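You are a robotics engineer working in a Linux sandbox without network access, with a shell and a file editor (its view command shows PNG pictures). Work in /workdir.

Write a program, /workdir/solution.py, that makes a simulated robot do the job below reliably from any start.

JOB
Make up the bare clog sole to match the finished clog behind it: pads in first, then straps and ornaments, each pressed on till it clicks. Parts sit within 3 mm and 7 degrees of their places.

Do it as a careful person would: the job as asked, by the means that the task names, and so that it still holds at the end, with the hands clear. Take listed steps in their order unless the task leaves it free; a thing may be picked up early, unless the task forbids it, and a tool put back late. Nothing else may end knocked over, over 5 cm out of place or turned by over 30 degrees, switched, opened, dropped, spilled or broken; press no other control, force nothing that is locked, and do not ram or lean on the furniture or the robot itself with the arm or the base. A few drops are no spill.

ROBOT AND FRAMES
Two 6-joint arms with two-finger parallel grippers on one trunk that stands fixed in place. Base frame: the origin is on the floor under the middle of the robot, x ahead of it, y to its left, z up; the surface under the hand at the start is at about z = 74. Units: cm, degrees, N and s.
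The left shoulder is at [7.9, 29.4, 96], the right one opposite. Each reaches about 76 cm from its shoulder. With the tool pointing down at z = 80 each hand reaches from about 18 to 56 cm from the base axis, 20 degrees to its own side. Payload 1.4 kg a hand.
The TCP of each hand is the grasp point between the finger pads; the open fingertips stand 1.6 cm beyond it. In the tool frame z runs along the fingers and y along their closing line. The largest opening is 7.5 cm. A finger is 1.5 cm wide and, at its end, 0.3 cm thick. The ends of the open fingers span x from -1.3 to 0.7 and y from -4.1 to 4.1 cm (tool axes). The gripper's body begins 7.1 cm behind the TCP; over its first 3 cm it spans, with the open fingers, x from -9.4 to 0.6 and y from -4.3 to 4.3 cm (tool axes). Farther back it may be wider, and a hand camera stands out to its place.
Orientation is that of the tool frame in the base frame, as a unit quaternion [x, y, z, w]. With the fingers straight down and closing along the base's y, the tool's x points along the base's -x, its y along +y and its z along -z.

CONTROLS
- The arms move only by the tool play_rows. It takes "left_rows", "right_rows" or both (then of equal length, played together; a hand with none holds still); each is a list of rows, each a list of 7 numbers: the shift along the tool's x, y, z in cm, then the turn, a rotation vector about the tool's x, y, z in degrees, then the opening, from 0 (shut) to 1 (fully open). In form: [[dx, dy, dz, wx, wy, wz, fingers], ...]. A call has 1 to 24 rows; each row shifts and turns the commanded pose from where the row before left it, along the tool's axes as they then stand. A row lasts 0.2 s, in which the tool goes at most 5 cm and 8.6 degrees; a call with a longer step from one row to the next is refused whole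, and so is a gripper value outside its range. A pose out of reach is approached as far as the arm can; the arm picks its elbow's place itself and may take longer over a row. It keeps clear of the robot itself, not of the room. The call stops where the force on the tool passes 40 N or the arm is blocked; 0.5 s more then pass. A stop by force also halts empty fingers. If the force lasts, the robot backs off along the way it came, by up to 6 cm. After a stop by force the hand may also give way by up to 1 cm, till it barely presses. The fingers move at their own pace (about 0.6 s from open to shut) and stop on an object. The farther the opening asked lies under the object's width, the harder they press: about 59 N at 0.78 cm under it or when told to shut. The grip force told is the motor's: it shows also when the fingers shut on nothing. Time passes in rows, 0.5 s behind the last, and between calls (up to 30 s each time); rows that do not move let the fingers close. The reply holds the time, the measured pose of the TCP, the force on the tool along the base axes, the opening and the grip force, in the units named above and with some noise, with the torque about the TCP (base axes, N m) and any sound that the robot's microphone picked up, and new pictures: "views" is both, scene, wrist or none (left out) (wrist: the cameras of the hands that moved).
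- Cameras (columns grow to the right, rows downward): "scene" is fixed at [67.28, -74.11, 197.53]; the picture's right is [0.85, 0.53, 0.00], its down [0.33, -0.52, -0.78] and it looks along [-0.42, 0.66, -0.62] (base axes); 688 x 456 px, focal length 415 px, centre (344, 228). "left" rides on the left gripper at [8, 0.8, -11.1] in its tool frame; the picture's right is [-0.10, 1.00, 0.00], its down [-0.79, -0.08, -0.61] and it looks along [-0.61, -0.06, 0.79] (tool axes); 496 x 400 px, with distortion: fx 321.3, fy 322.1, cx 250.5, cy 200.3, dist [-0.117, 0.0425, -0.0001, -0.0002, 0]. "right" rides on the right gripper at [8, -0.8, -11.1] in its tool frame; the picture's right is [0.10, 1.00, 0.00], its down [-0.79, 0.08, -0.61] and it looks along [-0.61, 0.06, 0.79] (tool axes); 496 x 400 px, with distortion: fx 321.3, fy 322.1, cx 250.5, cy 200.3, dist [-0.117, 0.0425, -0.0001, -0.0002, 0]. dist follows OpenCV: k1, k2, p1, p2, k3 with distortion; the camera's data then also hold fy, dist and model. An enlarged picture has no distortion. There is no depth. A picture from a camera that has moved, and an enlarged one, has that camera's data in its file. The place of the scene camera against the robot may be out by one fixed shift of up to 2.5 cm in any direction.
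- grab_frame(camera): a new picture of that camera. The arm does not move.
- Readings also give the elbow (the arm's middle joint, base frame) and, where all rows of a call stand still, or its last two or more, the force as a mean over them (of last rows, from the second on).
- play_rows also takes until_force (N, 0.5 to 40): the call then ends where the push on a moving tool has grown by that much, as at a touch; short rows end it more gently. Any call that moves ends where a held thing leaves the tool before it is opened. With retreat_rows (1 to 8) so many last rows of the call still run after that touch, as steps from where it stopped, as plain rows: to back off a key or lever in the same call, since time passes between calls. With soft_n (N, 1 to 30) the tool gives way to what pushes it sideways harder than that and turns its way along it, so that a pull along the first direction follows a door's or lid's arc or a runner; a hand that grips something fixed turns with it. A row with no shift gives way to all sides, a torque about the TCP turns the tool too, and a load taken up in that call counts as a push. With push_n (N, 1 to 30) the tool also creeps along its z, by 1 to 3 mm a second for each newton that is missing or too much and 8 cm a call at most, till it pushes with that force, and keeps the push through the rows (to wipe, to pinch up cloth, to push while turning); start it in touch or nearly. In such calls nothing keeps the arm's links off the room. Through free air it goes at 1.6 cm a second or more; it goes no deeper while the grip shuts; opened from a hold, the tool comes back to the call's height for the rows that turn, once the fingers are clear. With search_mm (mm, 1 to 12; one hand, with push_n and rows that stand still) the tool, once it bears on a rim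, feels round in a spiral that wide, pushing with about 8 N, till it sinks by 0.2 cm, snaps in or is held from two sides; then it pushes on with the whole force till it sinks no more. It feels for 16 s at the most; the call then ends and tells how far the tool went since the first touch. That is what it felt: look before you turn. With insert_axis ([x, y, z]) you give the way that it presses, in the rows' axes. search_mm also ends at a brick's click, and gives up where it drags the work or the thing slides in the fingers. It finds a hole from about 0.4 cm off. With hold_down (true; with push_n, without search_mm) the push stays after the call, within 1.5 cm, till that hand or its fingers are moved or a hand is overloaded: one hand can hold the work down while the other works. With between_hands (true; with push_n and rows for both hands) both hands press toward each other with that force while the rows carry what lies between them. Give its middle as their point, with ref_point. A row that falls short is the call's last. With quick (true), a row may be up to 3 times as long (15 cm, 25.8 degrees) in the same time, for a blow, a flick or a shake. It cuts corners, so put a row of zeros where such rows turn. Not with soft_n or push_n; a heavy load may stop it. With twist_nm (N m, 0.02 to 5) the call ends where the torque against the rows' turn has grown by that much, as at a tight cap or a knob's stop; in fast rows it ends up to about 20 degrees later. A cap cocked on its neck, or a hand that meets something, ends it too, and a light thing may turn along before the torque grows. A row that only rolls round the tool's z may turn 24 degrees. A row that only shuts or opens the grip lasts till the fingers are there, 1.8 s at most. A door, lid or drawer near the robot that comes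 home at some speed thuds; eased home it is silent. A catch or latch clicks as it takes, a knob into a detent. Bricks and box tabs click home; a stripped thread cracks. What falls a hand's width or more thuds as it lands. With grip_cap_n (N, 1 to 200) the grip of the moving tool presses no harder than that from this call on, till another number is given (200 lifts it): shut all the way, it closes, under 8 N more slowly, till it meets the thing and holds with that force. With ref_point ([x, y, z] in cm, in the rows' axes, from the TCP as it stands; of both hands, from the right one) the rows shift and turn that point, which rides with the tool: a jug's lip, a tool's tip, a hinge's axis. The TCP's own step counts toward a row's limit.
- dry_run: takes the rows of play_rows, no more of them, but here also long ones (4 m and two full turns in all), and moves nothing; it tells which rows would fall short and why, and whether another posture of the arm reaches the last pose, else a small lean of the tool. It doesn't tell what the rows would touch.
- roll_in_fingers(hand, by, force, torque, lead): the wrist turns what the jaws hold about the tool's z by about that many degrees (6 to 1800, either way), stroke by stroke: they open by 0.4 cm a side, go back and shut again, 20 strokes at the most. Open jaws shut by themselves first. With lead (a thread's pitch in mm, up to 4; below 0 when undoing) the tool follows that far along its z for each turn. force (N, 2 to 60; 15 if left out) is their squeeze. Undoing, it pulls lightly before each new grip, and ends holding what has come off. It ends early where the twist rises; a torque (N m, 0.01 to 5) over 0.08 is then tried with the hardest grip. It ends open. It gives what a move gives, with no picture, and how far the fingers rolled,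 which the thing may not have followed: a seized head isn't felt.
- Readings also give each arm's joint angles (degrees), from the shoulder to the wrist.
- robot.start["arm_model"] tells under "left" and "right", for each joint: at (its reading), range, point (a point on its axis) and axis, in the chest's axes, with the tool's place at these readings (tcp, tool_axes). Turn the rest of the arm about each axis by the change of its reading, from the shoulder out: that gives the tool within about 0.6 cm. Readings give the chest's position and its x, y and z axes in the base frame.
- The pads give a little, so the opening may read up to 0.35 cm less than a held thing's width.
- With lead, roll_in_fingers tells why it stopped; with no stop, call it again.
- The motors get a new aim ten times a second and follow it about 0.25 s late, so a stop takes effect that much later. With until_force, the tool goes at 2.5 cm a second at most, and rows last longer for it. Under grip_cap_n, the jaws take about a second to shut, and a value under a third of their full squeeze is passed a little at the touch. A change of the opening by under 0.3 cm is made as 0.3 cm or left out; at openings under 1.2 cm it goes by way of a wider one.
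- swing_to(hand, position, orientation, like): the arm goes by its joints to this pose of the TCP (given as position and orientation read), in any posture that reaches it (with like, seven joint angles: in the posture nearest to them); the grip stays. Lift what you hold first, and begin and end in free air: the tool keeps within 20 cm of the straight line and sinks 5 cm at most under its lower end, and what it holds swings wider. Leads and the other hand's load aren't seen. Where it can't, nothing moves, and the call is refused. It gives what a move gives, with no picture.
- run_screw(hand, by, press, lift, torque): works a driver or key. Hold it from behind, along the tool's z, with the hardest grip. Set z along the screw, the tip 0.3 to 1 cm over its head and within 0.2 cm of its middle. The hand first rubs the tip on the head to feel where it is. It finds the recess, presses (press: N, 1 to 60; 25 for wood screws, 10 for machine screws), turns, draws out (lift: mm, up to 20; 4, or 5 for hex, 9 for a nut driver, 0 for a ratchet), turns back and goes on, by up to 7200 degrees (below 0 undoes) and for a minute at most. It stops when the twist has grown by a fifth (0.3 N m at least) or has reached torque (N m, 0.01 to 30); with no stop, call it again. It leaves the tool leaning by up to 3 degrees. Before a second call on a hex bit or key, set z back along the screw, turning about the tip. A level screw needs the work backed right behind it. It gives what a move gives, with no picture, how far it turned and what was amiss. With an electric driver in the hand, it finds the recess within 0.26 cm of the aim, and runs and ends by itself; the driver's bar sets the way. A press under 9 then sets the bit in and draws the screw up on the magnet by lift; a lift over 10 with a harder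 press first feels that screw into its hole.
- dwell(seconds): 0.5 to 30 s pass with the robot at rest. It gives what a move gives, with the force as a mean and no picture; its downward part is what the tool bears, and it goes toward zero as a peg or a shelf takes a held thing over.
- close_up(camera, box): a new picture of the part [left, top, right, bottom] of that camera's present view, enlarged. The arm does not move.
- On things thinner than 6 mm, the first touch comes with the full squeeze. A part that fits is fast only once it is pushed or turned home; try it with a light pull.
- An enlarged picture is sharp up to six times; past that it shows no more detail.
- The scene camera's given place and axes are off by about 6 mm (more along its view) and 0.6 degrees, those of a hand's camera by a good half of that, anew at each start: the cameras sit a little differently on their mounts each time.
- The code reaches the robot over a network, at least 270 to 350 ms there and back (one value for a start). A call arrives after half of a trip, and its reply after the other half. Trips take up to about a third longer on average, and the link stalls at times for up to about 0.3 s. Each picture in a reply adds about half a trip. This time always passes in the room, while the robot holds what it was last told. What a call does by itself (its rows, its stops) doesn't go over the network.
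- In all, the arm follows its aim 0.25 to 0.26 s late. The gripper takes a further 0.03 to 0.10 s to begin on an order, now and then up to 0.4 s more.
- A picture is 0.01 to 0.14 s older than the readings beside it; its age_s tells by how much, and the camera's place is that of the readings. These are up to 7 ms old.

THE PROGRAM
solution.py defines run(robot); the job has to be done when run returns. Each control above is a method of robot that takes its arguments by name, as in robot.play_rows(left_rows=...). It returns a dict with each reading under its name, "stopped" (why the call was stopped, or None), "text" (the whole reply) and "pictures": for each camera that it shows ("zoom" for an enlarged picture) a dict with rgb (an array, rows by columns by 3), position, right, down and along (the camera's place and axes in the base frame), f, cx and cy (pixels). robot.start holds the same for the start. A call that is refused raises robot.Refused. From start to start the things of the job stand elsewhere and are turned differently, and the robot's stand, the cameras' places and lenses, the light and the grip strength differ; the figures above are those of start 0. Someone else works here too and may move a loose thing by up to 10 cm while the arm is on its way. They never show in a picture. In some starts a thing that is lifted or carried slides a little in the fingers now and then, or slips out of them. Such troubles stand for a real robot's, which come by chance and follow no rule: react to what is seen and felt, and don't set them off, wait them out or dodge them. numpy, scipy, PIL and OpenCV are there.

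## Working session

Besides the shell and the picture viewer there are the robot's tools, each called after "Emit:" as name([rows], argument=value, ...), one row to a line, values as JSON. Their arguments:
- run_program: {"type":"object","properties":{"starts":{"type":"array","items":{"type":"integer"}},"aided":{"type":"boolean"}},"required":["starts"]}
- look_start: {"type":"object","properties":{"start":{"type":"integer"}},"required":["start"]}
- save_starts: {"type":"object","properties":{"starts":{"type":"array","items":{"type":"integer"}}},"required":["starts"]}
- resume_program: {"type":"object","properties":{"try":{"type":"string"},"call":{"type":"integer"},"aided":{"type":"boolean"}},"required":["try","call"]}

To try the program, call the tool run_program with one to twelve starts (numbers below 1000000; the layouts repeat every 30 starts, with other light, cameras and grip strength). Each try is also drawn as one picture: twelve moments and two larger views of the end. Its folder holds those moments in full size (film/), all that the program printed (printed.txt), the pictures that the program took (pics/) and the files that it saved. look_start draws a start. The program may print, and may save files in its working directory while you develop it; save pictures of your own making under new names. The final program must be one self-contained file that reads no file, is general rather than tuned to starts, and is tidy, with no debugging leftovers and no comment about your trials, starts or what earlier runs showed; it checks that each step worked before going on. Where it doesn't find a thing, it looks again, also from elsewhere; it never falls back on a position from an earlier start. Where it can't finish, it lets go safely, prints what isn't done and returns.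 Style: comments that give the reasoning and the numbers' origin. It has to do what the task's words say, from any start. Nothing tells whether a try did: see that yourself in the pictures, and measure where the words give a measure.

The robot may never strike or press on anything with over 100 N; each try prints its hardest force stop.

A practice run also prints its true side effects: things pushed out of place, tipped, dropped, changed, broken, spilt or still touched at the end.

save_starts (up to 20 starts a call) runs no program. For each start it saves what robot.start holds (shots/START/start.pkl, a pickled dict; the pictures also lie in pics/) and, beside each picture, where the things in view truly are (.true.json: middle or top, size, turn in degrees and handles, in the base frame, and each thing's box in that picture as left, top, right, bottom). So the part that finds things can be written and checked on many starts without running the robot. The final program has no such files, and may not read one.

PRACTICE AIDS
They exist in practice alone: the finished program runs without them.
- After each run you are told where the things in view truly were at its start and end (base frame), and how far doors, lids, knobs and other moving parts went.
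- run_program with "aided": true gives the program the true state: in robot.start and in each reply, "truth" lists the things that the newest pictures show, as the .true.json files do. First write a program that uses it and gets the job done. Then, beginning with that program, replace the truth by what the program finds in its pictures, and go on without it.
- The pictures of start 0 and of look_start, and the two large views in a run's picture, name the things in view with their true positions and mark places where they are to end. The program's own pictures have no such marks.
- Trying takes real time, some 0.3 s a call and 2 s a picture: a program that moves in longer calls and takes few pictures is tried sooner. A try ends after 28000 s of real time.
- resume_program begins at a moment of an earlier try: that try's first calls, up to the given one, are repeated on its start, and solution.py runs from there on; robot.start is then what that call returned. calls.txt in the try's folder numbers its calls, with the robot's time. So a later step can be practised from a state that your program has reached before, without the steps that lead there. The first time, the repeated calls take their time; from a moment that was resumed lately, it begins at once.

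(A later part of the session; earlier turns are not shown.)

```bash
cd /workdir; cat src/b_vision.py src/c_models.py
```

```text
# ----------------------------------------------------------------------------- pictures


class View:
    """One picture with its lens. Points are given in the camera's frame (right, down, along)."""

    def __init__(self, picture):
        self.rgb = cv2.GaussianBlur(picture["rgb"].astype(np.float32), (0, 0), 0.6)
        self.focal = np.array([picture["f"], picture.get("fy", picture["f"])])
        self.centre = np.array([picture["cx"], picture["cy"]])
        self.k1, self.k2 = picture["dist"][:2] if "dist" in picture else (0.0, 0.0)
        self.size = np.array(self.rgb.shape[1::-1])
        self.dots = None

    def project(self, points):
        flat = points[..., :2] / np.maximum(points[..., 2:], 1.0)
        r2 = np.minimum((flat ** 2).sum(-1, keepdims=True), 1.5)   # the lens model ends at the corners
        return self.centre + self.focal * flat * (1 + self.k1 * r2 + self.k2 * r2 ** 2)

    def rays(self, pixels):
        seen = flat = (np.asarray(pixels, float) - self.centre) / self.focal
        for _ in range(6):
            r2 = (flat ** 2).sum(-1, keepdims=True)
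            flat = seen / (1 + self.k1 * r2 + self.k2 * r2 ** 2)
        return np.concatenate([flat, np.ones_like(flat[..., :1])], -1)

    def holds(self, pixels, margin=4):
        return ((pixels > margin) & (pixels < self.size - 1 - margin)).all(-1)

    def blank(self):
        return np.zeros(self.rgb.shape[:2], np.uint8)

    def bright_dots(self):
        """Centres of the small pale specks in the picture: the straps' stitches."""
        if self.dots is None:
            pale = self.rgb.min(2)
            speck = cv2.morphologyEx(pale, cv2.MORPH_TOPHAT, np.ones((13, 13)))
            half = cv2.dilate(speck, np.ones((7, 7))) / 2
            _, labels, stats, _ = cv2.connectedComponentsWithStats(((speck > half) & (half > 8)).astype(np.uint8))
            weight = (speck - half + 1).ravel()
            sums = [np.bincount(labels.ravel(), weight * k)[1:]
                    for k in (*np.indices(pale.shape).reshape(2, -1)[::-1], 1)]
            sized = (stats[1:, 4] >= 3) & (stats[1:, 4] < 300)
            self.dots = (np.c_[sums[0], sums[1]] / sums[2][:, None])[sized]
        return self.dots


def sample(image, pixels):
    """Bilinear samples of an image at an array of pixels of any shape."""
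    if pixels.size == 0:
        return np.zeros(pixels.shape[:-1] + image.shape[2:], image.dtype)
    grid = pixels.astype(np.float32).reshape(-1, pixels.shape[-2], 2)
    out = cv2.remap(image, grid, None, cv2.INTER_LINEAR, borderMode=cv2.BORDER_REPLICATE)
    return out.reshape(pixels.shape[:-1] + image.shape[2:])


def likeness(colour, rgb):
    """How much pixels look like a material, 0 to 1.

    The tests use differences over the sum of the channels, which shade and exposure leave alone;
    each limit lies about midway between the material and the mat or wood that it is seen against.
    """
    r, g, b = np.moveaxis(rgb, -1, 0)
    total = r + g + b + 30
    warm, sunny = (r - g) / total, (g - b) / total
    if colour == "mat":
        margin = np.minimum(-warm - 0.035, sunny + 0.035)
    elif colour == "wood":
        margin = np.minimum(np.minimum(warm - 0.015, sunny - 0.02), (total - 230) / 1500)
    elif colour == "pad":
        margin = np.minimum(np.minimum(warm - sunny - 0.05, 0.16 + 2 * sunny - warm), (520 - total) / 1500)
    elif colour == "red":
        margin = warm - 2 * np.abs(sunny) - 0.12
    elif colour == "blue":
        margin = np.minimum(-sunny - 0.07, -warm - sunny - 0.13)
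    elif colour == "yellow":
        margin = np.minimum(np.minimum(sunny - warm - 0.01, warm + 0.025), sunny - 0.035)
    elif colour == "white":
        margin = np.minimum((np.minimum(r, b) - 105) / 900, 0.075 - np.abs(warm) - np.abs(sunny))
    elif colour == "bright":
        margin = np.minimum(warm + 0.04, (r - 60) / 900)
    else:       # the dark grey fingers
        margin = np.minimum(warm + 0.05, (330 - total) / 1500)
    return 1 / (1 + np.exp(np.clip(-50 * margin, -30, 30)))


def find_edges(view, pixels, normals, reach, colour, plain=False):
    """Where, along each outward normal, the material ends: offsets in pixels, and which were found.

    A plain edge is one where the material only has to get darker (a rim of the wooden sole).
    Colour picks the edge; its place is the peak of the plain gradient, which has no bias.
    """
    offsets = np.arange(-reach - 3, reach + 3.01, 0.5)
    line = pixels[:, None] + normals[:, None] * offsets[None, :, None]
    sideways = normals[:, None, ::-1] * (1, -1)
    strip = sum(sample(view.rgb, line + k * sideways) for k in (-1, 0, 1)) / 3
    alike, fall = likeness(colour, strip), strip[:, 4:-8] - strip[:, 8:-4]
    if plain:
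        slope, trust = fall.sum(2) / 1.7, alike[:, :-12]
    else:
        slope, trust = np.linalg.norm(fall, axis=2), alike[:, :-12] * (1 - 0.6 * alike[:, 12:])
    offsets, i = offsets[6:-6], np.arange(len(pixels))
    best = np.sqrt(np.maximum(slope, 0)) * trust * np.exp(-0.5 * (offsets / reach) ** 2)
    k = np.clip(best.argmax(1), 1, len(offsets) - 2)
    trusted = trust[i, k] > 0.25
    for _ in range(3):
        k = np.clip(k + np.sign(slope[i, k + 1] - slope[i, k - 1]).astype(int)
                    * (np.maximum(slope[i, k + 1], slope[i, k - 1]) > slope[i, k]), 1, len(offsets) - 2)
    before, peak, after = slope[i, k - 1], slope[i, k], slope[i, k + 1]
    fraction = np.clip(0.5 * (before - after) / np.minimum(before - 2 * peak + after, -1e-6), -1, 1)
    return offsets[k] + 0.5 * fraction, trusted & (peak > 6) & (peak >= before) & (peak >= after)


class Solid:
    """A closed surface through a stack of rings, for outlines and for what it hides."""

    def __init__(self, rings):
        rings = np.asarray(rings, float)
        caps = np.repeat(rings.mean(1, keepdims=True), rings.shape[1], 1)
        rings = np.concatenate([caps[:1], rings, caps[-1:]])
        self.points = rings.reshape(-1, 3)
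        here = np.arange(len(self.points)).reshape(rings.shape[:2])
        beside = np.roll(here, -1, 1)
        self.faces = np.stack([here[:-1], beside[:-1], beside[1:], here[1:]], -1).reshape(-1, 4)
        corners = self.points[self.faces]
        self.middles = corners.mean(1)
        normals = np.cross(corners[:, 2] - corners[:, 0], corners[:, 3] - corners[:, 1])
        self.normals = unit(normals) * np.sign((normals * self.middles).sum())
        face = here[:-1]
        # Each edge: its two points, then the two faces that meet in it.
        self.edges = np.concatenate([
            np.stack([here[1:-1], beside[1:-1], face[:-1], face[1:]], -1).reshape(-1, 4),
            np.stack([here[1:-2], here[2:-1], face[1:-1], np.roll(face, 1, 1)[1:-1]], -1).reshape(-1, 4)])

    @classmethod
    def prism(cls, outline, levels):
        """An outline drawn up through (height, scale) levels."""
        return cls([np.c_[outline * scale, np.full(len(outline), z)] for z, scale in levels])

    def facing(self, seen_at):
        return ((self.middles - inv(seen_at)[:3, 3]) * self.normals).sum(1) < 0

    def paint(self, view, seen_at, mask):
        pixels = np.round(view.project(apply(seen_at, self.points)) * 16).astype(np.int32)
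        for corners in pixels[self.faces[self.facing(seen_at)]]:
            cv2.fillConvexPoly(mask, corners, 1, cv2.LINE_8, 4)
        return mask

    def outline(self, view, seen_at):
        """Points on the outline every 5 pixels: on the solid, in the picture, and their outward normals."""
        facing = self.facing(seen_at)
        edges = self.edges[facing[self.edges[:, 2]] != facing[self.edges[:, 3]]]
        pixels = view.project(apply(seen_at, self.points))
        pieces = pixels[edges[:, 1]] - pixels[edges[:, 0]]
        ends = np.r_[0, np.cumsum(np.linalg.norm(pieces, axis=1))]
        at = np.arange(1, ends[-1], np.clip(ends[-1] / 60, 1, 5))
        i = np.searchsorted(ends, at) - 1
        share = ((at - ends[i]) / np.diff(ends)[i])[:, None]
        edges = edges[i]
        points = self.points[edges[:, 0]] * (1 - share) + self.points[edges[:, 1]] * share
        pixels = view.project(apply(seen_at, points))
        bulge = points + 0.01 * (self.normals[edges[:, 2]] + self.normals[edges[:, 3]])
        normals = unit(pieces[i])[:, ::-1] * (1, -1)
        normals *= np.sign(((view.project(apply(seen_at, bulge)) - pixels) * normals).sum(1))[:, None]
        return points, pixels, normals


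class Cues:
    """What a picture says about a model: points on it, each seen so far off along a direction."""

    def __init__(self, view, hidden, reach):
        self.view, self.hidden, self.reach = view, hidden, reach
        self.rows, self.wanted = np.zeros((0, 8)), 0
        self.seat = np.eye(4)    # while a seated part adds its cues to the sole's: its place there
        self.floor = -np.inf     # below this height a seated part is inside the sole

    def in_sight(self, points, pixels):
        return self.view.holds(pixels) & (sample(self.hidden, pixels) == 0) & (points[:, 2] > self.floor)

    def edges(self, points, pixels, normals, colour, plain=False, noise=1.0):
        keep = self.in_sight(points, pixels)
        if keep.any():
            points, pixels, normals = points[keep], pixels[keep], normals[keep]
            offsets, found = find_edges(self.view, pixels, normals, self.reach, colour, plain)
            self.add(points[found], (pixels + normals * offsets[:, None])[found], normals[found], noise)
            self.wanted += len(points)

    def outline(self, solid, seen_at, colour, noise=1.0):
        points, pixels, normals = solid.outline(self.view, seen_at)
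        outer = sample(solid.paint(self.view, seen_at, self.view.blank()), pixels + 2.5 * normals) == 0
        self.edges(points[outer], pixels[outer], normals[outer], colour, noise=noise)

    def rim(self, points, outward, seen_at, colour, plain=True, noise=1.0):
        """An edge of a level face; `outward` lies in the face and points away from its material."""
        pixels = self.view.project(apply(seen_at, points))
        ahead = self.view.project(apply(seen_at, points + 0.01 * np.cross(outward, (0, 0, 1)))) - pixels
        normals = unit(ahead)[:, ::-1] * (1, -1)
        beyond = self.view.project(apply(seen_at, points + 0.01 * outward)) - pixels
        self.edges(points, pixels, normals * np.sign((normals * beyond).sum(1))[:, None], colour, plain, noise)

    def dots(self, points, pixels):
        """Stitches: each takes the nearest speck, and fixes both image axes."""
        specks = self.view.bright_dots()
        keep = self.in_sight(points, pixels)
        if len(specks) and keep.any():
            gaps = np.linalg.norm(pixels[keep, None] - specks, axis=2)
            near = gaps.min(1) < self.reach
            for axis in np.eye(2):
                self.add(points[keep][near], specks[gaps.argmin(1)[near]], np.tile(axis, (near.sum(), 1)), 0.35)
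            self.wanted += 2 * keep.sum()

    def add(self, points, pixels, normals, noise):
        self.rows = np.vstack([self.rows, np.c_[apply(self.seat, points), pixels, normals, np.full(len(points), noise)]])

    def misses(self, seen_at):
        """For each cue: by how many pixels the model misses it, its noise, and the miss's slopes for a step of the model."""
        points, pixels, normals, noise = np.split(self.rows, (3, 5, 7), axis=1)
        seen = apply(seen_at, points)
        pull = normals * self.view.focal / seen[:, 2:]
        pull = np.c_[pull, -(pull * seen[:, :2]).sum(1) / seen[:, 2]] @ seen_at[:3, :3]
        return np.c_[((self.view.project(seen) - pixels) * normals).sum(1), noise, pull, np.radians(np.cross(points, pull))]


class Fit:
    """A model's pose, refined from a guess on one picture or more.

    Each sight is a view, its mask of what is hidden, and the pose in the camera's frame of the frame that
    the guess is given in. `spread` says how far the guess may be off, along and about `axes`; it keeps
    whatever the pictures can't tell near the guess. `score` is the share of the visible features that
    were found where the result puts them, and `count` their number.
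    """

    def __init__(self, model, sights, guess, axes, spread, reaches, start=None):
        self.pose = guess if start is None else start
        turned = np.kron(np.eye(2), guess[:3, :3].T @ axes[:3, :3]) / spread
        stiffness = turned @ turned.T
        for reach in reaches:
            self.score, self.count = 0.0, 0
            found = [(Cues(view, hidden, reach), frame) for view, hidden, frame in sights]
            for cues, frame in found:
                model.look_for(cues, frame @ self.pose)
            if sum(len(cues.rows) for cues, _ in found) < 10:
                return
            for _ in range(4):
                rows = np.vstack([cues.misses(frame @ self.pose) for cues, frame in found])
                miss, noise, slopes = rows[:, 0], rows[:, 1], rows[:, 2:]
                # Cauchy weights drop false edges; a wide search makes all of them less certain.
                scale = max(0.6, reach / 4)
                weight = 1 / (1 + (miss / scale) ** 2) / (noise * scale * 2) ** 2
                drift = unstep(inv(guess) @ self.pose)
                change = np.linalg.solve(slopes.T * weight @ slopes + stiffness,
                                         slopes.T @ (weight * miss) + stiffness @ drift)
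                self.pose = self.pose @ step(-change)
            self.count = int((np.abs(miss) < 1.3).sum())
            self.score = self.count / sum(cues.wanted for cues, _ in found)


# ----------------------------------------------------------------------------- the clog
# All sizes were measured by fitting these same models to close-ups taken from several sides.

BENCH_Z = 74.0
SOLE_HEIGHT, CLOG_HEIGHT = 3.4, 9.6
RISER = (28.0, 12.5, 4.0)          # the block that the finished clog stands on
PLAY = 0.05                        # between a part and the wall of its slot or recess
# The sole's frame lies in its flat top, x towards the toe.
SOLE_OUTLINE = np.array([
    (12.68, 0.26), (12.58, 1.45), (12.27, 2.17), (11.71, 2.75), (10.44, 3.56), (9.06, 4.15), (7.7, 4.47),
    (4.93, 4.84), (3.64, 4.68), (1.89, 4.31), (-1.39, 3.42), (-3.0, 3.03), (-5.34, 3.04), (-6.94, 2.97),
    (-8.53, 2.83), (-10.45, 2.31), (-11.28, 1.94), (-12.01, 1.41), (-12.33, 0.79), (-12.43, -0.1),
    (-12.34, -0.99), (-11.96, -1.68), (-11.33, -2.16), (-9.78, -2.83), (-8.74, -3.16), (-7.46, -3.36),
    (-6.17, -3.49), (-2.97, -3.65), (-0.24, -4.23), (1.63, -4.57), (3.31, -4.81), (5.0, -4.9),
    (7.54, -4.34), (8.97, -3.91), (10.58, -3.1), (11.79, -2.21), (12.24, -1.68), (12.58, -0.97)])
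LYING = shift(z=1.0) @ turn(y=90)  # a strap on its side, its crown towards x


def level_rim(outline, z, gap, hole=False):
    """Points along a closed anticlockwise outline, and at each the direction away from the material."""
    points, ahead = along_line(np.vstack([outline, outline[:1]]), gap)
    outward = ahead[:, ::-1] * ((-1, 1) if hole else (1, -1))
    return np.c_[points, np.full(len(points), z)], np.c_[outward, np.zeros(len(points))]


def faces_camera(points, outward, seen_at):
    return (unit(inv(seen_at)[:3, 3] - points) * outward).sum(1)


class Part:
    """A loose part. Its frame lies in the middle of its underside, z up."""

    rests = (np.eye(4),)              # the ways in which it can lie on a level surface
    depth = 0.0                       # how far it goes in, from the first touch to its seat
    caught = 0.0                      # once it has sunk this far, it has found the hole

    def __init__(self, name, colour, solid, seat, symmetry):
        self.name, self.colour, self.solid = name, colour, solid
        self.face = solid             # what of it always shows its colour
        self.seat = seat              # its place in the sole's frame
        self.symmetry = symmetry      # a turn about z after which it looks the same
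        self.height = solid.points[:, 2].max()
        self.boxes = [(solid.points.min(0), solid.points.max(0))]
        self.pose = None              # where it is known to be, in the base frame
        self.last = None              # where it was before it went missing
        self.handled = False          # once it has been in the fingers, it may turn up on the sole too
        self.seated = self.done = False

    def lose(self, spot):
        self.pose, self.last, self.seated, self.done = None, spot[:2], False, False

    def paint(self, view, seen_at, mask):
        return self.solid.paint(view, seen_at, mask)

    def look_for(self, cues, seen_at):
        cues.floor = self.depth + 0.1 if self.seated else -np.inf
        cues.outline(self.solid, seen_at, self.colour)


class Pad(Part):
    """An oval 0.8 thick. In the finished clog it stands 0.2 to 0.3 proud of the sole."""

    depth, caught = 0.6, 0.28

    def __init__(self, name, length, width, x, y):
        self.edge = ellipse(length / 2, width / 2)
        self.length, self.width, self.rim = length, width, level_rim(self.edge, 0.8, 0.2)
        super().__init__(name, "pad", Solid.prism(self.edge, [(0, 1), (0.8, 1)]), shift(x, y, -self.depth), 180)

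    def holes(self):
        return [self.edge + PLAY * unit(self.edge) + self.seat[:2, 3]]

    def look_for(self, cues, seen_at):
        """Besides the outline, the near edge of its top, which is lighter than its side."""
        super().look_for(cues, seen_at)
        points, outward = self.rim
        near = faces_camera(points, outward, seen_at) > 0.1
        cues.rim(points[near], outward[near], seen_at, "pad")


class Strap(Part):
    """A rigid arch, 2 wide (x) and 0.4 thick: two straight legs under a slightly squared half ellipse."""

    rests = (np.eye(4), LYING)
    width, depth, caught = 2.0, 1.0, 0.5

    def __init__(self, colour, half_span, leg, rise, x, y):
        self.half_span, self.leg, self.rise = half_span, leg, rise
        middle, outward = self.arch(np.linspace(0, 180, 25))
        middle = np.vstack([(half_span, 0), (half_span, 0.17), middle, (-half_span, 0.17), (-half_span, 0)])
        outward = np.vstack([(1, 0), (1, 0), outward, (-1, 0), (-1, 0)])
        section = np.array([(1, .155), (.955, .2), (-.955, .2), (-1, .155),
                            (-1, -.155), (-.955, -.2), (.955, -.2), (1, -.155)])
        taper = np.r_[0.5, np.ones(len(middle) - 2), 0.5]      # the feet are chamfered
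        rings = [np.c_[section[:, 0], m + k * section[:, 1:] * o] for m, o, k in zip(middle, outward, taper)]
        super().__init__(colour + " strap", colour, Solid(rings), shift(x, y, -self.depth), 180)
        # The brass stud for an ornament, and its washer.
        self.stud = Solid.prism(ellipse(0.3, 0.3, 12), [(self.height, 2), (self.height + 0.1, 1), (self.height + 0.55, 1)])
        self.boxes[0][1][2] += 0.55
        # Two rows of 25 stitches, 0.75 to either side and evenly spread over the arch's angle.
        middle, outward = self.arch(np.linspace(5, 175, 25))
        self.stitches = np.vstack([np.c_[np.full(25, side), middle + 0.22 * outward] for side in (-0.752, 0.752)])
        self.stitch_normals = np.tile(np.c_[np.zeros(25), outward], (2, 1))

    def arch(self, angles):
        """Points (y, z) on the arch's middle line, and its outward normals."""
        cos, sin, power = np.cos(np.radians(angles)), np.maximum(np.sin(np.radians(angles)), 1e-9), 0.82
        return (np.c_[self.half_span * cos, self.leg + self.rise * sin ** power],
                unit(np.c_[self.rise * power * sin ** (power - 1) * cos, self.half_span * sin]))

    def holes(self):
        corners = np.array([(1, 1), (-1, 1), (-1, -1), (1, -1)]) * (1 + PLAY, 0.2 + PLAY)
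        return [corners + self.seat[:2, 3] + (0, side * self.half_span) for side in (-1, 1)]

    def paint(self, view, seen_at, mask):
        return self.stud.paint(view, seen_at, super().paint(view, seen_at, mask))

    def look_for(self, cues, seen_at):
        others = cues.hidden
        cues.hidden = others | cv2.dilate(self.stud.paint(cues.view, seen_at, cues.view.blank()), np.ones((5, 5)))
        super().look_for(cues, seen_at)
        seen = apply(seen_at, self.stitches)
        # Stitches count once the outline has settled, if they face the camera and show as separate specks.
        if cues.reach <= 4 and cues.view.focal[0] / seen_at[2, 3] > 22:
            facing = (unit(seen) * (self.stitch_normals @ seen_at[:3, :3].T)).sum(1) < -0.3
            cues.dots(self.stitches[facing], cues.view.project(seen[facing]))
        cues.hidden = others


class Ornament(Part):
    """A button 0.8 high with a low dome on top and a socket for a strap's stud below."""

    depth, caught = 0.5, 0.25

    def __init__(self, name, colour, edge, width, symmetry):
        self.width = width
        super().__init__(name, colour, Solid.prism(edge, [(0, 1), (0.8, 1)]), None, symmetry)
        self.rim, self.dome = level_rim(edge, 0.8, 0.1), level_rim(ellipse(0.485, 0.485), 0.8, 0.2, hole=True)
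        self.face, self.strap = Solid.prism(edge, [(0.75, 1), (0.8, 1)]), None

    def look_for(self, cues, seen_at):
        """Only its flat top shows well: that is brighter than its sides and its dome."""
        points, outward = self.rim
        near = faces_camera(points, outward, seen_at) > 0
        cues.rim(points[near], outward[near], seen_at, "bright")
        cues.rim(points[~near], outward[~near], seen_at, "bright", plain=False)
        cues.rim(*self.dome, seen_at, "bright", noise=2.0)


def make_parts():
    """The pads, the straps from the lowest to the highest, and the ornaments."""
    angle = np.linspace(0, 2 * np.pi, 72, endpoint=False)
    petals = ellipse(1, 1, 72) * (1.158 + 0.34 * np.abs(np.sin(3 * angle)))[:, None]
    pads = [Pad("long pad", 6.2, 4.0, 5.343, 0.087), Pad("round pad", 5.0, 4.2, -7.885, -0.212)]
    straps = [Strap("yellow", 2.983, 1.44, 2.25, 8.746, 0.16), Strap("red", 3.995, 1.5, 3.285, 4.944, 0.0),
              Strap("blue", 3.355, 1.58, 4.41, 1.144, -0.22)]
    ornaments = [Ornament("brass ornament", "yellow", ellipse(0.855, 0.855, 32), 1.7, 30) for _ in range(2)]
    return pads, straps, ornaments + [Ornament("flower ornament", "white", petals, 2.7, 60)]


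class Sole:
    """A sole with whatever is already seated on it."""

    def __init__(self, parts):
        self.parts = parts
        self.pose = None
        self.solid = Solid.prism(SOLE_OUTLINE, [(-SOLE_HEIGHT, 1), (0, 1)])
        self.boxes = [(np.array([x0, -y, -SOLE_HEIGHT]), np.array([x1, y, 0]))
                      for x0, x1, y in ((-12.5, -1.5, 3.7), (-1.5, 10, 4.9), (10, 12.7, 3.6))]
        self.outline = level_rim(SOLE_OUTLINE, 0, 0.4)
        self.rims = {part: [np.concatenate(k) for k in zip(*(level_rim(h, 0, 0.25, True) for h in part.holes()))]
                     for part in parts if not isinstance(part, Ornament)}

    def bears(self, place):
        return cv2.pointPolygonTest(SOLE_OUTLINE.astype(np.float32), tuple((inv(self.pose) @ place)[:2, 3]), False) > 0

    def put(self, place):
        self.pose = place
        for part in self.parts:
            if part.seated:
                part.pose = place @ part.seat

    def paint(self, view, seen_at, mask):
        return self.solid.paint(view, seen_at, mask)

    def look_for(self, cues, seen_at):
        others, covered = cues.hidden, cues.view.blank()
        standing = [part for part in self.parts if part.seated and not isinstance(part, Pad)]
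        # Ornaments hide straps, and a strap those that are farther from the camera.
        for part in sorted(standing, key=lambda part: (isinstance(part, Strap),
                                                       np.linalg.norm(apply(seen_at @ part.seat, (0, 0, 3))))):
            if isinstance(part, Strap):
                cues.seat = part.seat
                part.look_for(cues, seen_at @ part.seat)
                cues.seat, cues.floor = np.eye(4), -np.inf
            cues.hidden = others | cv2.dilate(part.paint(cues.view, seen_at @ part.seat, covered), np.ones((7, 7)))
        cues.rim(*self.outline, seen_at, "wood", noise=1.5)
        for part, rim in self.rims.items():
            if not part.seated:
                cues.rim(*rim, seen_at, "wood")
        cues.hidden = others
```

```bash
cd /workdir; cat src/e_find.py src/f_plan.py
```

```text
# ----------------------------------------------------------------------------- finding things

WORK_AREA = np.array([(12.0, -42.0), (88.0, 60.0)])      # what the two arms can reach of the bench


def fit_near(thing, shot, place, spread, reaches, others=()):
    """Refine a thing's pose from a guess in the base frame. The fit's `place` is the result there.

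    The spread is given along the level, along the vertical, about the level and about the vertical.
    """
    to_camera, spread = inv(shot.camera), np.repeat(spread, (2, 1, 2, 1))
    fit = Fit(thing, [shot.sight(others=others)], to_camera @ place, to_camera, spread, reaches)
    fit.place = shot.camera @ fit.pose
    return fit


def search_sole(sole, shot):
    """Find the sole anywhere in a picture: match its shape from above, then fit the best matches."""
    cell, corner, half = 0.5, np.array([0.0, -45.0]), 30
    x, y = np.meshgrid(corner[0] + cell * np.arange(200), corner[1] + cell * np.arange(230))
    points = apply(inv(shot.camera), np.stack([x, y, np.full_like(x, BENCH_Z + SOLE_HEIGHT)], -1))
    pixels = shot.view.project(points)
    seen = (shot.view.holds(pixels, 1) & (np.linalg.norm(points[..., :2], axis=-1) < 1.2 * points[..., 2])
            & (sample(shot.hidden(), pixels) == 0)).astype(np.float32)
    colours = sample(shot.view.rgb, pixels)
    wood, mat = likeness("wood", colours) * seen, likeness("mat", colours) * seen
    inner = np.zeros((2 * half + 1, 2 * half + 1), np.float32)
    cv2.fillPoly(inner, [np.round(SOLE_OUTLINE / cell + half).astype(np.int32)], 1)
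    around = cv2.dilate(inner, cv2.getStructuringElement(cv2.MORPH_ELLIPSE, (9, 9))) - inner
    matches = []
    for yaw in range(0, 180, 6):
        spin = cv2.getRotationMatrix2D((half, half), -yaw, 1)
        inside, ring = (cv2.warpAffine(m, spin, m.shape) for m in (inner, around))
        for flip in (1, -1):     # wood inside and mat around count for it, their opposites against it
            match = (cv2.matchTemplate(2 * wood - seen, inside[::flip, ::flip].copy(), cv2.TM_CCORR)
                     + cv2.matchTemplate(mat - 1.5 * wood, ring[::flip, ::flip].copy(), cv2.TM_CCORR))
            _, value, _, spot = cv2.minMaxLoc(match)
            matches.append((value, yaw + 90 - 90 * flip, corner + cell * (np.array(spot) + half)))
    best, tried = None, []
    for _, yaw, spot in sorted(matches, key=lambda m: -m[0]):
        if len(tried) < 5 and not any(abs(wrap(yaw - a)) < 15 and np.linalg.norm(spot - b) < 4 for a, b in tried):
            tried.append((yaw, spot))
            guess = shift(*spot, BENCH_Z + SOLE_HEIGHT) @ turn(z=yaw)
            fit = fit_near(sole, shot, guess, (3, 1.5, 3, 10), (12, 8, 6, 4, 3, 2))
            on_bench = fit.place[2, 3] < guess[2, 3] + 0.6 * RISER[2]      # and so not the finished clog
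            if on_bench and fit.score > 0.75 and fit.count > (best.count if best else 80):
                best = fit
                if best.score > 0.9:
                    break
    return best


def colour_mask(shot, colour):
    """Where the picture has a colour, with stitches filled in and thin fringes taken away."""
    mask, block = (likeness(colour, shot.view.rgb) > 0.5).astype(np.uint8), np.ones((3, 3))
    return cv2.morphologyEx(cv2.morphologyEx(mask, cv2.MORPH_CLOSE, block), cv2.MORPH_OPEN, block)


def fit_part(part, shot, place, spread, reaches, others=()):
    """As fit_near. `merit` also asks that the colour fills the outline and ends there; `shown` is the share in sight."""
    fit = fit_near(part, shot, place, spread, reaches, others)
    free = 1 - shot.hidden(others, 1)
    drawn = part.solid.paint(shot.view, fit.pose, shot.view.blank())
    border = int(0.4 * shot.view.focal[0] / max(fit.pose[2, 3], 5)) + 1
    coloured = colour_mask(shot, part.colour) & free & cv2.dilate(drawn, np.ones((2 * border + 1,) * 2))
    inside = shot.view.holds(shot.view.project(apply(fit.pose, part.solid.points)), 0).mean()
    fit.shown = inside * (drawn & free).sum() / max(drawn.sum(), 1)
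    face = part.face.paint(shot.view, fit.pose, shot.view.blank()) & free
    fit.cover = (face & coloured).sum() / max((face | coloured & (1 - drawn)).sum(), 1)
    fit.merit = fit.score * fit.cover
    return fit


def match_patch(part, shot, patch, floor, others):
    """The best fit of a part resting at height `floor` to a patch of its colour, or None.

    Every rest and heading is drawn over the patch; the two that cover it best are refined.
    """
    view, camera = shot.view, shot.camera
    to_camera, free = inv(camera), 1 - shot.hidden(others, 1)

    def drawn(place):
        return part.solid.paint(view, to_camera @ place, view.blank()) & free

    def ground(mask, z):
        moments = cv2.moments(mask)
        ray = camera[:3, :3] @ view.rays(np.array([moments["m10"], moments["m01"]]) / max(moments["m00"], 1))
        return camera[:3, 3] + ray * (z - camera[2, 3]) / min(ray[2], -0.05)

    guesses, area = [], np.count_nonzero(patch)
    for rest in part.rests:
        middle = apply(rest, part.solid.points.mean(0))
        spot = ground(patch, floor + middle[2])
        if not (WORK_AREA[0] < spot[:2]).all() or not (spot[:2] < WORK_AREA[1]).all():
            return None
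        for yaw in range(0, part.symmetry if lean(rest) < 45 else 360, 15):
            place = shift(*spot) @ turn(z=yaw) @ shift(*-middle) @ rest
            mask = drawn(place)
            if not 0.15 < np.count_nonzero(mask) / area < 6:
                break
            place = shift(*(spot - ground(mask, spot[2]))) @ place
            mask = drawn(place)
            guesses.append((np.count_nonzero(mask & patch) / np.count_nonzero(mask | patch), place))
    fits = [fit_part(part, shot, place, (1, 0.15, 0.5, 15), (6, 4, 3, 2), others)
            for cover, place in sorted(guesses, key=lambda g: -g[0])[:2] if cover > 0.45]
    return max(fits, key=lambda fit: fit.merit, default=None)


def search_part(part, shot, floor, others=()):
    """Likely places of a part resting at height `floor`, best first. Known things (`others`) are left out."""
    mask = colour_mask(shot, part.colour) & (1 - shot.hidden(others, 1))
    count, labels, stats, _ = cv2.connectedComponentsWithStats(mask)
    fits = [match_patch(part, shot, (labels == i).astype(np.uint8), floor, others)
            for i in range(1, count) if stats[i, 4] > 40]
    return sorted((fit for fit in fits if fit and fit.merit > 0.35 and fit.shown > 0.6), key=lambda fit: -fit.merit)


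# ----------------------------------------------------------------------------- planning

HOVER = 2.5          # the last look before a grip or a fit is from this far above it
BACK_OUT = 3.0       # having let go, the fingers first draw back this far along their length


class Block:
    """A box that is only ever in the way."""

    def __init__(self, place, low, high):
        self.pose, self.boxes = place, [(np.array(low), np.array(high))]
        corners = np.array([(high[0], high[1]), (low[0], high[1]), (low[0], low[1]), (high[0], low[1])])
        self.paint = Solid.prism(corners, [(low[2], 1), (high[2], 1)]).paint


def gap_between(thing, balls):
    """The least gap between a thing's boxes and balls (x, y, z, radius in the base frame)."""
    points, gap = apply(inv(thing.pose), balls[:, :3]), np.inf
    for low, high in thing.boxes:
        out = np.maximum(low - points, points - high)
        gap = min(gap, (np.linalg.norm(np.maximum(out, 0), axis=1) + np.minimum(out.max(1), 0) - balls[:, 3]).min())
    return gap


class Bench:
    """What is known to lie where."""

    def __init__(self):
        self.pads, self.straps, self.ornaments = make_parts()
        self.parts = self.pads + self.straps + self.ornaments
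        self.sole = Sole(self.parts)
        self.pattern = []         # the riser and the finished clog on it
        self.mat = np.zeros((WORK_AREA[1] - WORK_AREA[0]).astype(int), np.uint8)      # 1 cm cells seen to be mat
        self.mat_outline = None
        # The plate that the arms stand on and the mast, as the scene camera shows them.
        self.robot = [Block(np.eye(4), (-20, -48, 80), (11, 48, 92)), Block(np.eye(4), (-20, -4, 80), (3, 4, 200))]
        # Things may be moved unseen, so hands travel above them all: at first above the finished clog.
        self.ceiling = BENCH_Z + RISER[2] + CLOG_HEIGHT

    def things(self, *without):
        return [t for t in [self.sole] + self.parts + self.pattern if t.pose is not None and t not in without]

    def known(self, *without):
        return [(thing, thing.pose) for thing in self.things(*without)]

    def in_recess(self, part):
        """Whether it is a pad that lies near enough to its seat to have sunk in, at least on one side."""
        return isinstance(part, Pad) and np.linalg.norm((self.sole.pose @ part.seat - part.pose)[:2, 3]) < 1.5

    def loose(self):
        return [part for part in self.parts if not part.seated]

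    def clearance(self, balls, *without):
        return min(gap_between(thing, balls) for thing in self.things(*without) + self.robot)

    def in_front(self, thing, place, shot):
        """The known things that may hide some of a thing at this place from the camera."""
        ends, eye = apply(place, thing.solid.points[::5]), shot.camera[:3, 3]
        ends = ends[ends[:, 2] > ends[:, 2].mean()]
        points = np.vstack([eye + share * (ends - eye) for share in np.linspace(0.3, 0.97, 16)])
        return [(other, other.pose) for other in self.things(thing)
                if gap_between(other, np.c_[points, np.zeros(len(points))]) < 0]

    def note_mat(self, shot):
        cells = np.moveaxis(np.indices(self.mat.shape), 0, -1) + WORK_AREA[0] + 0.5
        points = apply(inv(shot.camera), np.dstack([cells, np.full(self.mat.shape, BENCH_Z)]))
        pixels = shot.view.project(points)
        seen = shot.view.holds(pixels) & (np.linalg.norm(points[..., :2], axis=-1) < points[..., 2])
        self.mat |= seen & (sample(colour_mask(shot, "mat") & (1 - shot.hidden()), pixels) > 0)
        cells = np.argwhere(cv2.erode(self.mat, np.ones((3, 3))))
        if len(cells):
            self.mat_outline = cv2.convexHull((cells + WORK_AREA[0] + 0.5).astype(np.float32))

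    def beyond_mat(self, points):
        """How far the farthest of these points lies outside the mat. There stand other people's things."""
        return max((-cv2.pointPolygonTest(self.mat_outline, tuple(map(float, p[:2])), True) for p in points), default=0)


def moved_balls(place, balls):
    return np.c_[apply(place, balls[:, :3]), balls[:, 3]]


def part_balls(part):
    return np.c_[part.solid.points[::5], np.zeros(len(part.solid.points[::5]))]


def grip_from_above(tilt, lowest, band):
    """Tool pose whose fingers close along y, reach down to `lowest`, and bear on a band of heights around x = 0."""
    tool = turn(y=-tilt) @ DOWN
    (z0, front, back0, _), (z1, _, back1, _) = Fingers.SECTIONS[:2]
    along, across = (k.ravel() for k in np.mgrid[0:1:30j, 0:1:15j])
    width = front - back0 - (back1 - back0) * along
    face = apply(tool, np.c_[front - across * width, 0 * along, z0 + (z1 - z0) * along])
    rise = lowest - face[:, 2].min()
    bearing = (face[:, 2] + rise > band[0]) & (face[:, 2] + rise < band[1])
    return shift(-np.average(face[bearing, 0], weights=width[bearing]), 0, rise) @ tool


class Grasp:
    """A way to hold a part: the tool's pose in the part's frame, the width held and the opening before."""

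    def __init__(self, tool, width):
        self.tool, self.width, self.opening = tool, width, width and min(width + 1.6, FULL_OPENING)

    def spun(self, angle):
        return Grasp(turn(z=angle) @ self.tool, self.width)

    def centred(self, held):
        """Where a part that stood at `held` in the tool's frame is once the fingers have shut on it."""
        x, _, z, _, pitch, _ = unstep(held @ self.tool)
        return step((x, 0, z, 0, pitch, 0)) @ inv(self.tool)


def top_grasps(part, tilt):
    """The grips for seating a part. They leave free as much of a pad or ornament as has to go in first."""
    if isinstance(part, Strap):      # across the crown, so that both feet are pushed alike
        return [Grasp(turn(z=90) @ grip_from_above(tilt, part.height - 1.3, (part.height - 0.4, part.height)), part.width)]
    if isinstance(part, Pad):
        tool = grip_from_above(tilt, 0.42, (0, part.height))
        return [Grasp(tool, part.width), Grasp(turn(z=90) @ tool, part.length)]
    return [Grasp(turn(z=spin) @ grip_from_above(tilt, 0.22, (0, part.height)), part.width)
            for spin in range(0, part.symmetry, 30)]


def short_grasps(strap, tilt):
    """Grips across a strap short of its crown, which reach that much farther. They won't do for pressing it home."""
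    return [Grasp(shift(0, -short, -0.1 * short ** 2) @ grasp.tool, grasp.width)
            for grasp in top_grasps(strap, tilt) for short in (0.8, 1.6)]


def leg_grasp(strap, side, facing, tilt):
    """The grip on the straight part of one leg of a lying strap."""
    tool = shift(1.2, side * strap.half_span) @ turn(z=facing) @ grip_from_above(tilt, 1.0, (0, 2))
    return Grasp(inv(LYING) @ tool, 0.4)


class Move:
    """One arm takes a part and brings it to `to`: a pose in the sole's frame, or else one on the mat."""

    def __init__(self, kind, arm, grasp, to):
        self.kind, self.arm, self.grasp, self.to = kind, arm, grasp, to      # the kind is seat, carry or drag


def best_first(ways):
    return sorted((way for way in ways if way[0] < np.inf), key=lambda way: way[0])


class Planner:
    """Chooses the arm and the grip. The tool can only lean about its closing line, which keeps the
    fingers flat on the part; leaning forwards adds up to 17 cm of reach."""

    TILTS = (-16, -8, 0, 8, 16, 23, 30, 35, 39, 43, 47)      # at 47 degrees the camera is 2 cm above the mat
    STRAP_TILTS = TILTS + (52, 57)                            # a strap is held higher up
    # A lying strap is taken with the tool leaning 46 degrees over its crown, and turned up till it is
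    # 6 degrees short of upright: that leaves the camera, then the gripper, 2 cm above the mat. It
    # drops the rest by itself, as the highest strap does from anywhere within 15 degrees.
    RIGHTING_TILT = 46
    NEARLY_UP = shift(x=1) @ turn(y=6) @ shift(x=-1)
    AWKWARD = 12.0            # the cost of a grip with the arm all but stretched
    EXTRA_MOVE = 4.0          # the cost of putting a part down and taking it up again

    def __init__(self, arms, bench):
        self.arms, self.bench = arms, bench
        self.failed = []      # moves with the present part that went wrong; the next had better differ

    def cost(self, arm, part, place, grasp, slack=False):
        """How awkward it is to hold the part there, coming from above and backing out; infinite if impossible.

        A plan keeps margins in hand; with `slack`, as it is carried out, they may be used up.
        """
        tool, margin, least_gap = place @ grasp.tool, *((1.0, -0.3) if slack else (4.0, 0.15))
        q, backed = arm.solve(tool, None, margin), tool @ shift(z=-BACK_OUT)
        around = [] if q is None else [arm.solve(at, q, margin) for at in (shift(z=HOVER) @ tool, backed)]
        if q is None or any(angles is None for angles in around):
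            return np.inf
        elbow = min(angles[2] for angles in around + [q])      # near 0 the arm is stretched, and clumsy
        # A part on the mat may be seen a few millimetres too high or low, but the hand goes by the part.
        under = [self.bench.sole, getattr(part, "strap", None)] if place[2, 3] > BENCH_Z + 2 else []
        raised = shift(z=0 if under else BENCH_Z - apply(place, part.solid.points)[:, 2].min())
        balls = np.vstack([moved_balls(raised @ at, Fingers(grasp.opening).balls) for at in (tool, backed)])
        gap = min(self.bench.clearance(balls, part, *under), (balls[:, 2] - BENCH_Z - balls[:, 3])[balls[:, 3] > 1].min() - 1)
        if gap < least_gap:
            return np.inf
        outside = self.bench.beyond_mat(balls[(balls[:, 3] > 1.4) & (balls[:, 2] - balls[:, 3] < BENCH_Z + 7)])
        view = np.linspace(apply(shift(z=HOVER) @ tool, CAMERA_AT), apply(tool, (0, 0, TIP - 0.5)), 12)[1:-1]
        hidden = self.bench.clearance(np.c_[view, np.full(len(view), 0.3)], part, *under) < 0
        failures = sum(move.arm is arm and abs(lean(move.grasp.tool) - lean(grasp.tool)) < 3 for move in self.failed)
        return ((max(55 - elbow, 0) / 12) ** 2 + (q[5] / 90) ** 2 + ((q[4] - 90) / 35) ** 2 + (180 - lean(tool)) / 20
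                + 2 * max(1 - gap, 0) + max(outside - 2, 0) + 6 * hidden + 2 * failures)

    def cheapest(self, arm, part, place, grasp):
        """The cost and turn of the best of the part's like-looking headings."""
        return min((self.cost(arm, part, place @ turn(z=spin), grasp), spin) for spin in range(0, 360, part.symmetry))

    def ways_to_hold(self, part, place, tilts, grasps=top_grasps):
        """(cost, arm, grasp) for an upright part, the cheapest first. An oval held by its ends is apt to spin out."""
        return best_first((cost + grasp.width - part.width, arm, grasp.spun(spin)) for arm in self.arms for tilt in tilts
                          for grasp in grasps(part, tilt) for cost, spin in [self.cheapest(arm, part, place, grasp)])

    def ways_to_take_lying(self, strap, place, facings, tilts):
        grasps = [leg_grasp(strap, side, facing, tilt) for side in (-1, 1) for facing in facings for tilt in tilts]
        return best_first((self.cost(arm, strap, place, grasp), arm, grasp) for arm in self.arms for grasp in grasps)

    def ways_to_touch(self, part, point, tilts):
        """Ways to set the shut fingertips on a point of a part. With the camera turned aside they reach farthest."""
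        ways = []
        for arm in self.arms:
            for tilt, yaw in ((a, b) for a in tilts for b in (0, -45, 45, -90, 90)):
                tool = turn(z=arm.bearing(point)) @ turn(y=-tilt) @ turn(z=yaw) @ DOWN
                grasp = Grasp(inv(part.pose) @ shift(*(point - Fingers.lowest(tool))) @ tool, 0)
                ways.append((self.cost(arm, part, part.pose, grasp), arm, grasp))
        return best_first(ways)

    def for_pressing(self, ways):
        """A leaning tool sees the seat badly and can't press hard, so here its lean counts for more."""
        return best_first((cost + ((180 - lean(grasp.tool)) / 19) ** 3, arm, grasp) for cost, arm, grasp in ways)

    def ways_to_seat(self, part):
        return self.for_pressing(self.ways_to_hold(part, self.bench.sole.pose @ part.seat, self.TILTS))

    def straight_home(self, part, place, seatings):
        """The cost and the best single move from there to the part's seat."""
        best = (np.inf, None)
        for cost, arm, grasp in seatings:
            if cost < best[0]:
                more, spin = self.cheapest(arm, part, place, grasp)
                if cost + more < best[0]:
                    best = (cost + more, Move("seat", arm, grasp.spun(spin), part.seat @ turn(z=-spin)))
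        return best

    def to_the_mat(self, part, start, ways, rest, onward):
        """The cost and the best move to a free spot of the mat, `onward` being the cost of going on from there."""
        sole, best, usable = self.bench.sole, (np.inf, None), 0
        spots = [start] + [np.array((x, y)) for x in range(24, 60, 4) for y in range(-24, 44, 4)]

        def detour(spot):       # both arms work best 35 cm from their shoulders
            return (np.linalg.norm(spot - start) / 20 + np.linalg.norm(spot - sole.pose[:2, 3]) / 40
                    + sum(max(np.linalg.norm(spot - arm.points[0, :2]) - 42, 0) for arm in {way[1] for way in ways[:1]}) / 6)

        for spot in sorted(spots, key=detour) if ways else []:
            if self.bench.clearance(np.array([(*spot, BENCH_Z + 1, 0)]), part) < 4:
                continue
            options = []
            for yaw in range(0, 360, 30):
                place = shift(*spot, BENCH_Z) @ turn(z=yaw) @ rest
                balls = moved_balls(place, part_balls(part))
                if self.bench.clearance(balls, part) > 2.5 and self.bench.beyond_mat(balls[::4]) < 0:
                    options += [(cost + self.cost(arm, part, place, grasp), Move("carry", arm, grasp, place))
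                                for cost, arm, grasp in ways[:3]]
            options = [(cost + detour(spot) + onward(move.to), move)
                       for cost, move in sorted(options, key=lambda option: option[0])[:6] if cost < np.inf]
            best = min([best] + options, key=lambda option: option[0])
            usable += any(cost < np.inf for cost, _ in options)
            if usable == 8:
                break
        return best

    def way_to_drag(self, part):
        """A move that drags a flat part over the mat, under the fingertips, to where it is easier to take."""
        def trouble(place):
            holds = self.ways_to_hold(part, place, self.TILTS[2::2])
            return (min([way[0] for way in holds] + [30])
                    + min(np.linalg.norm((place[:3, 3] - arm.points[0])[:2]) for arm in self.arms) / 2)

        best = (trouble(part.pose) - 1, None)
        near = (-max(part.width / 2 - 1.2, 0), 0, part.height)      # 1.2 inside its near edge, so that it trails
        ways = self.ways_to_touch(part, part.pose[:3, 3] + near, self.STRAP_TILTS[2:])
        for direction in range(0, 360, 20):
            usable = ways[:8]
            for length in range(2, 13, 2):
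                place = shift(*rot((0, 0, direction)) @ (length, 0, 0)) @ part.pose
                balls = moved_balls(place, part_balls(part))
                usable = [way for way in usable if self.cost(way[1], part, place, way[2]) < np.inf]
                if not usable or self.bench.clearance(balls, part) < 1 or self.bench.beyond_mat([place[:3, 3]]) > 3:
                    break
                if length % 4 == 0 or length == 2:
                    cost, arm, grasp = usable[0]
                    option = (trouble(place) + (cost - ways[0][0]) / 2 + length / 5, Move("drag", arm, grasp, place))
                    best = min(best, option, key=lambda option: option[0])
        return best[1]

    def next_move(self, part):
        start, seatings = part.pose[:2, 3], self.ways_to_seat(part)
        if not seatings:
            raise Setback("no arm reaches its seat")

        def home_from(place):
            return self.straight_home(part, place, seatings[:4])[0]

        def ways_to_right(place):
            return self.ways_to_take_lying(part, place, [180], [self.RIGHTING_TILT])

        if lean(part.pose) < 45:
            cost, move = self.straight_home(part, part.pose, seatings)
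            if cost > seatings[0][0] + self.EXTRA_MOVE + 2:      # it may be better to hand it on by way of the mat
                strap = isinstance(part, Strap)
                ways = self.ways_to_hold(part, part.pose, self.STRAP_TILTS if strap else self.TILTS)
                awkward = not ways or ways[0][0] > self.AWKWARD
                if awkward and strap:
                    ways = self.ways_to_hold(part, part.pose, self.STRAP_TILTS, short_grasps) or ways
                relay_cost, relay = self.to_the_mat(part, start, ways, np.eye(4), home_from)
                move = relay if relay_cost + self.EXTRA_MOVE / 2 < cost else move
                if awkward and not strap:
                    move = self.way_to_drag(part) or move
        else:
            ways = ways_to_right(part.pose)
            _, move = self.to_the_mat(part, start, ways, self.NEARLY_UP,
                                      lambda place: min(home_from(place @ inv(self.NEARLY_UP)), 40))
            if not move or ways[0][0] > self.AWKWARD:      # little room or reach to right it: lay it down elsewhere first
                ways = self.ways_to_take_lying(part, part.pose, [0, 180], self.TILTS)
                move = self.to_the_mat(part, start, ways, LYING, lambda place: min(
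                    [way[0] for way in ways_to_right(place)], default=np.inf))[1] or move
        if not move:
            raise Setback("no arm reaches it")
        return move

    def way_out(self, arm):
        """A move that puts down what the arm holds, standing or lying as it now hangs."""
        part, place = arm.part, arm.tool() @ arm.held
        ways = [(0, arm, Grasp(inv(arm.held), arm.gap))]
        for rest in sorted(part.rests + (self.NEARLY_UP,), key=lambda rest: abs(lean(rest) - lean(place))):
            _, move = self.to_the_mat(part, place[:2, 3], ways, rest, lambda place: 0)
            if move:
                return move
        raise Setback("there is nowhere to put it down")
```

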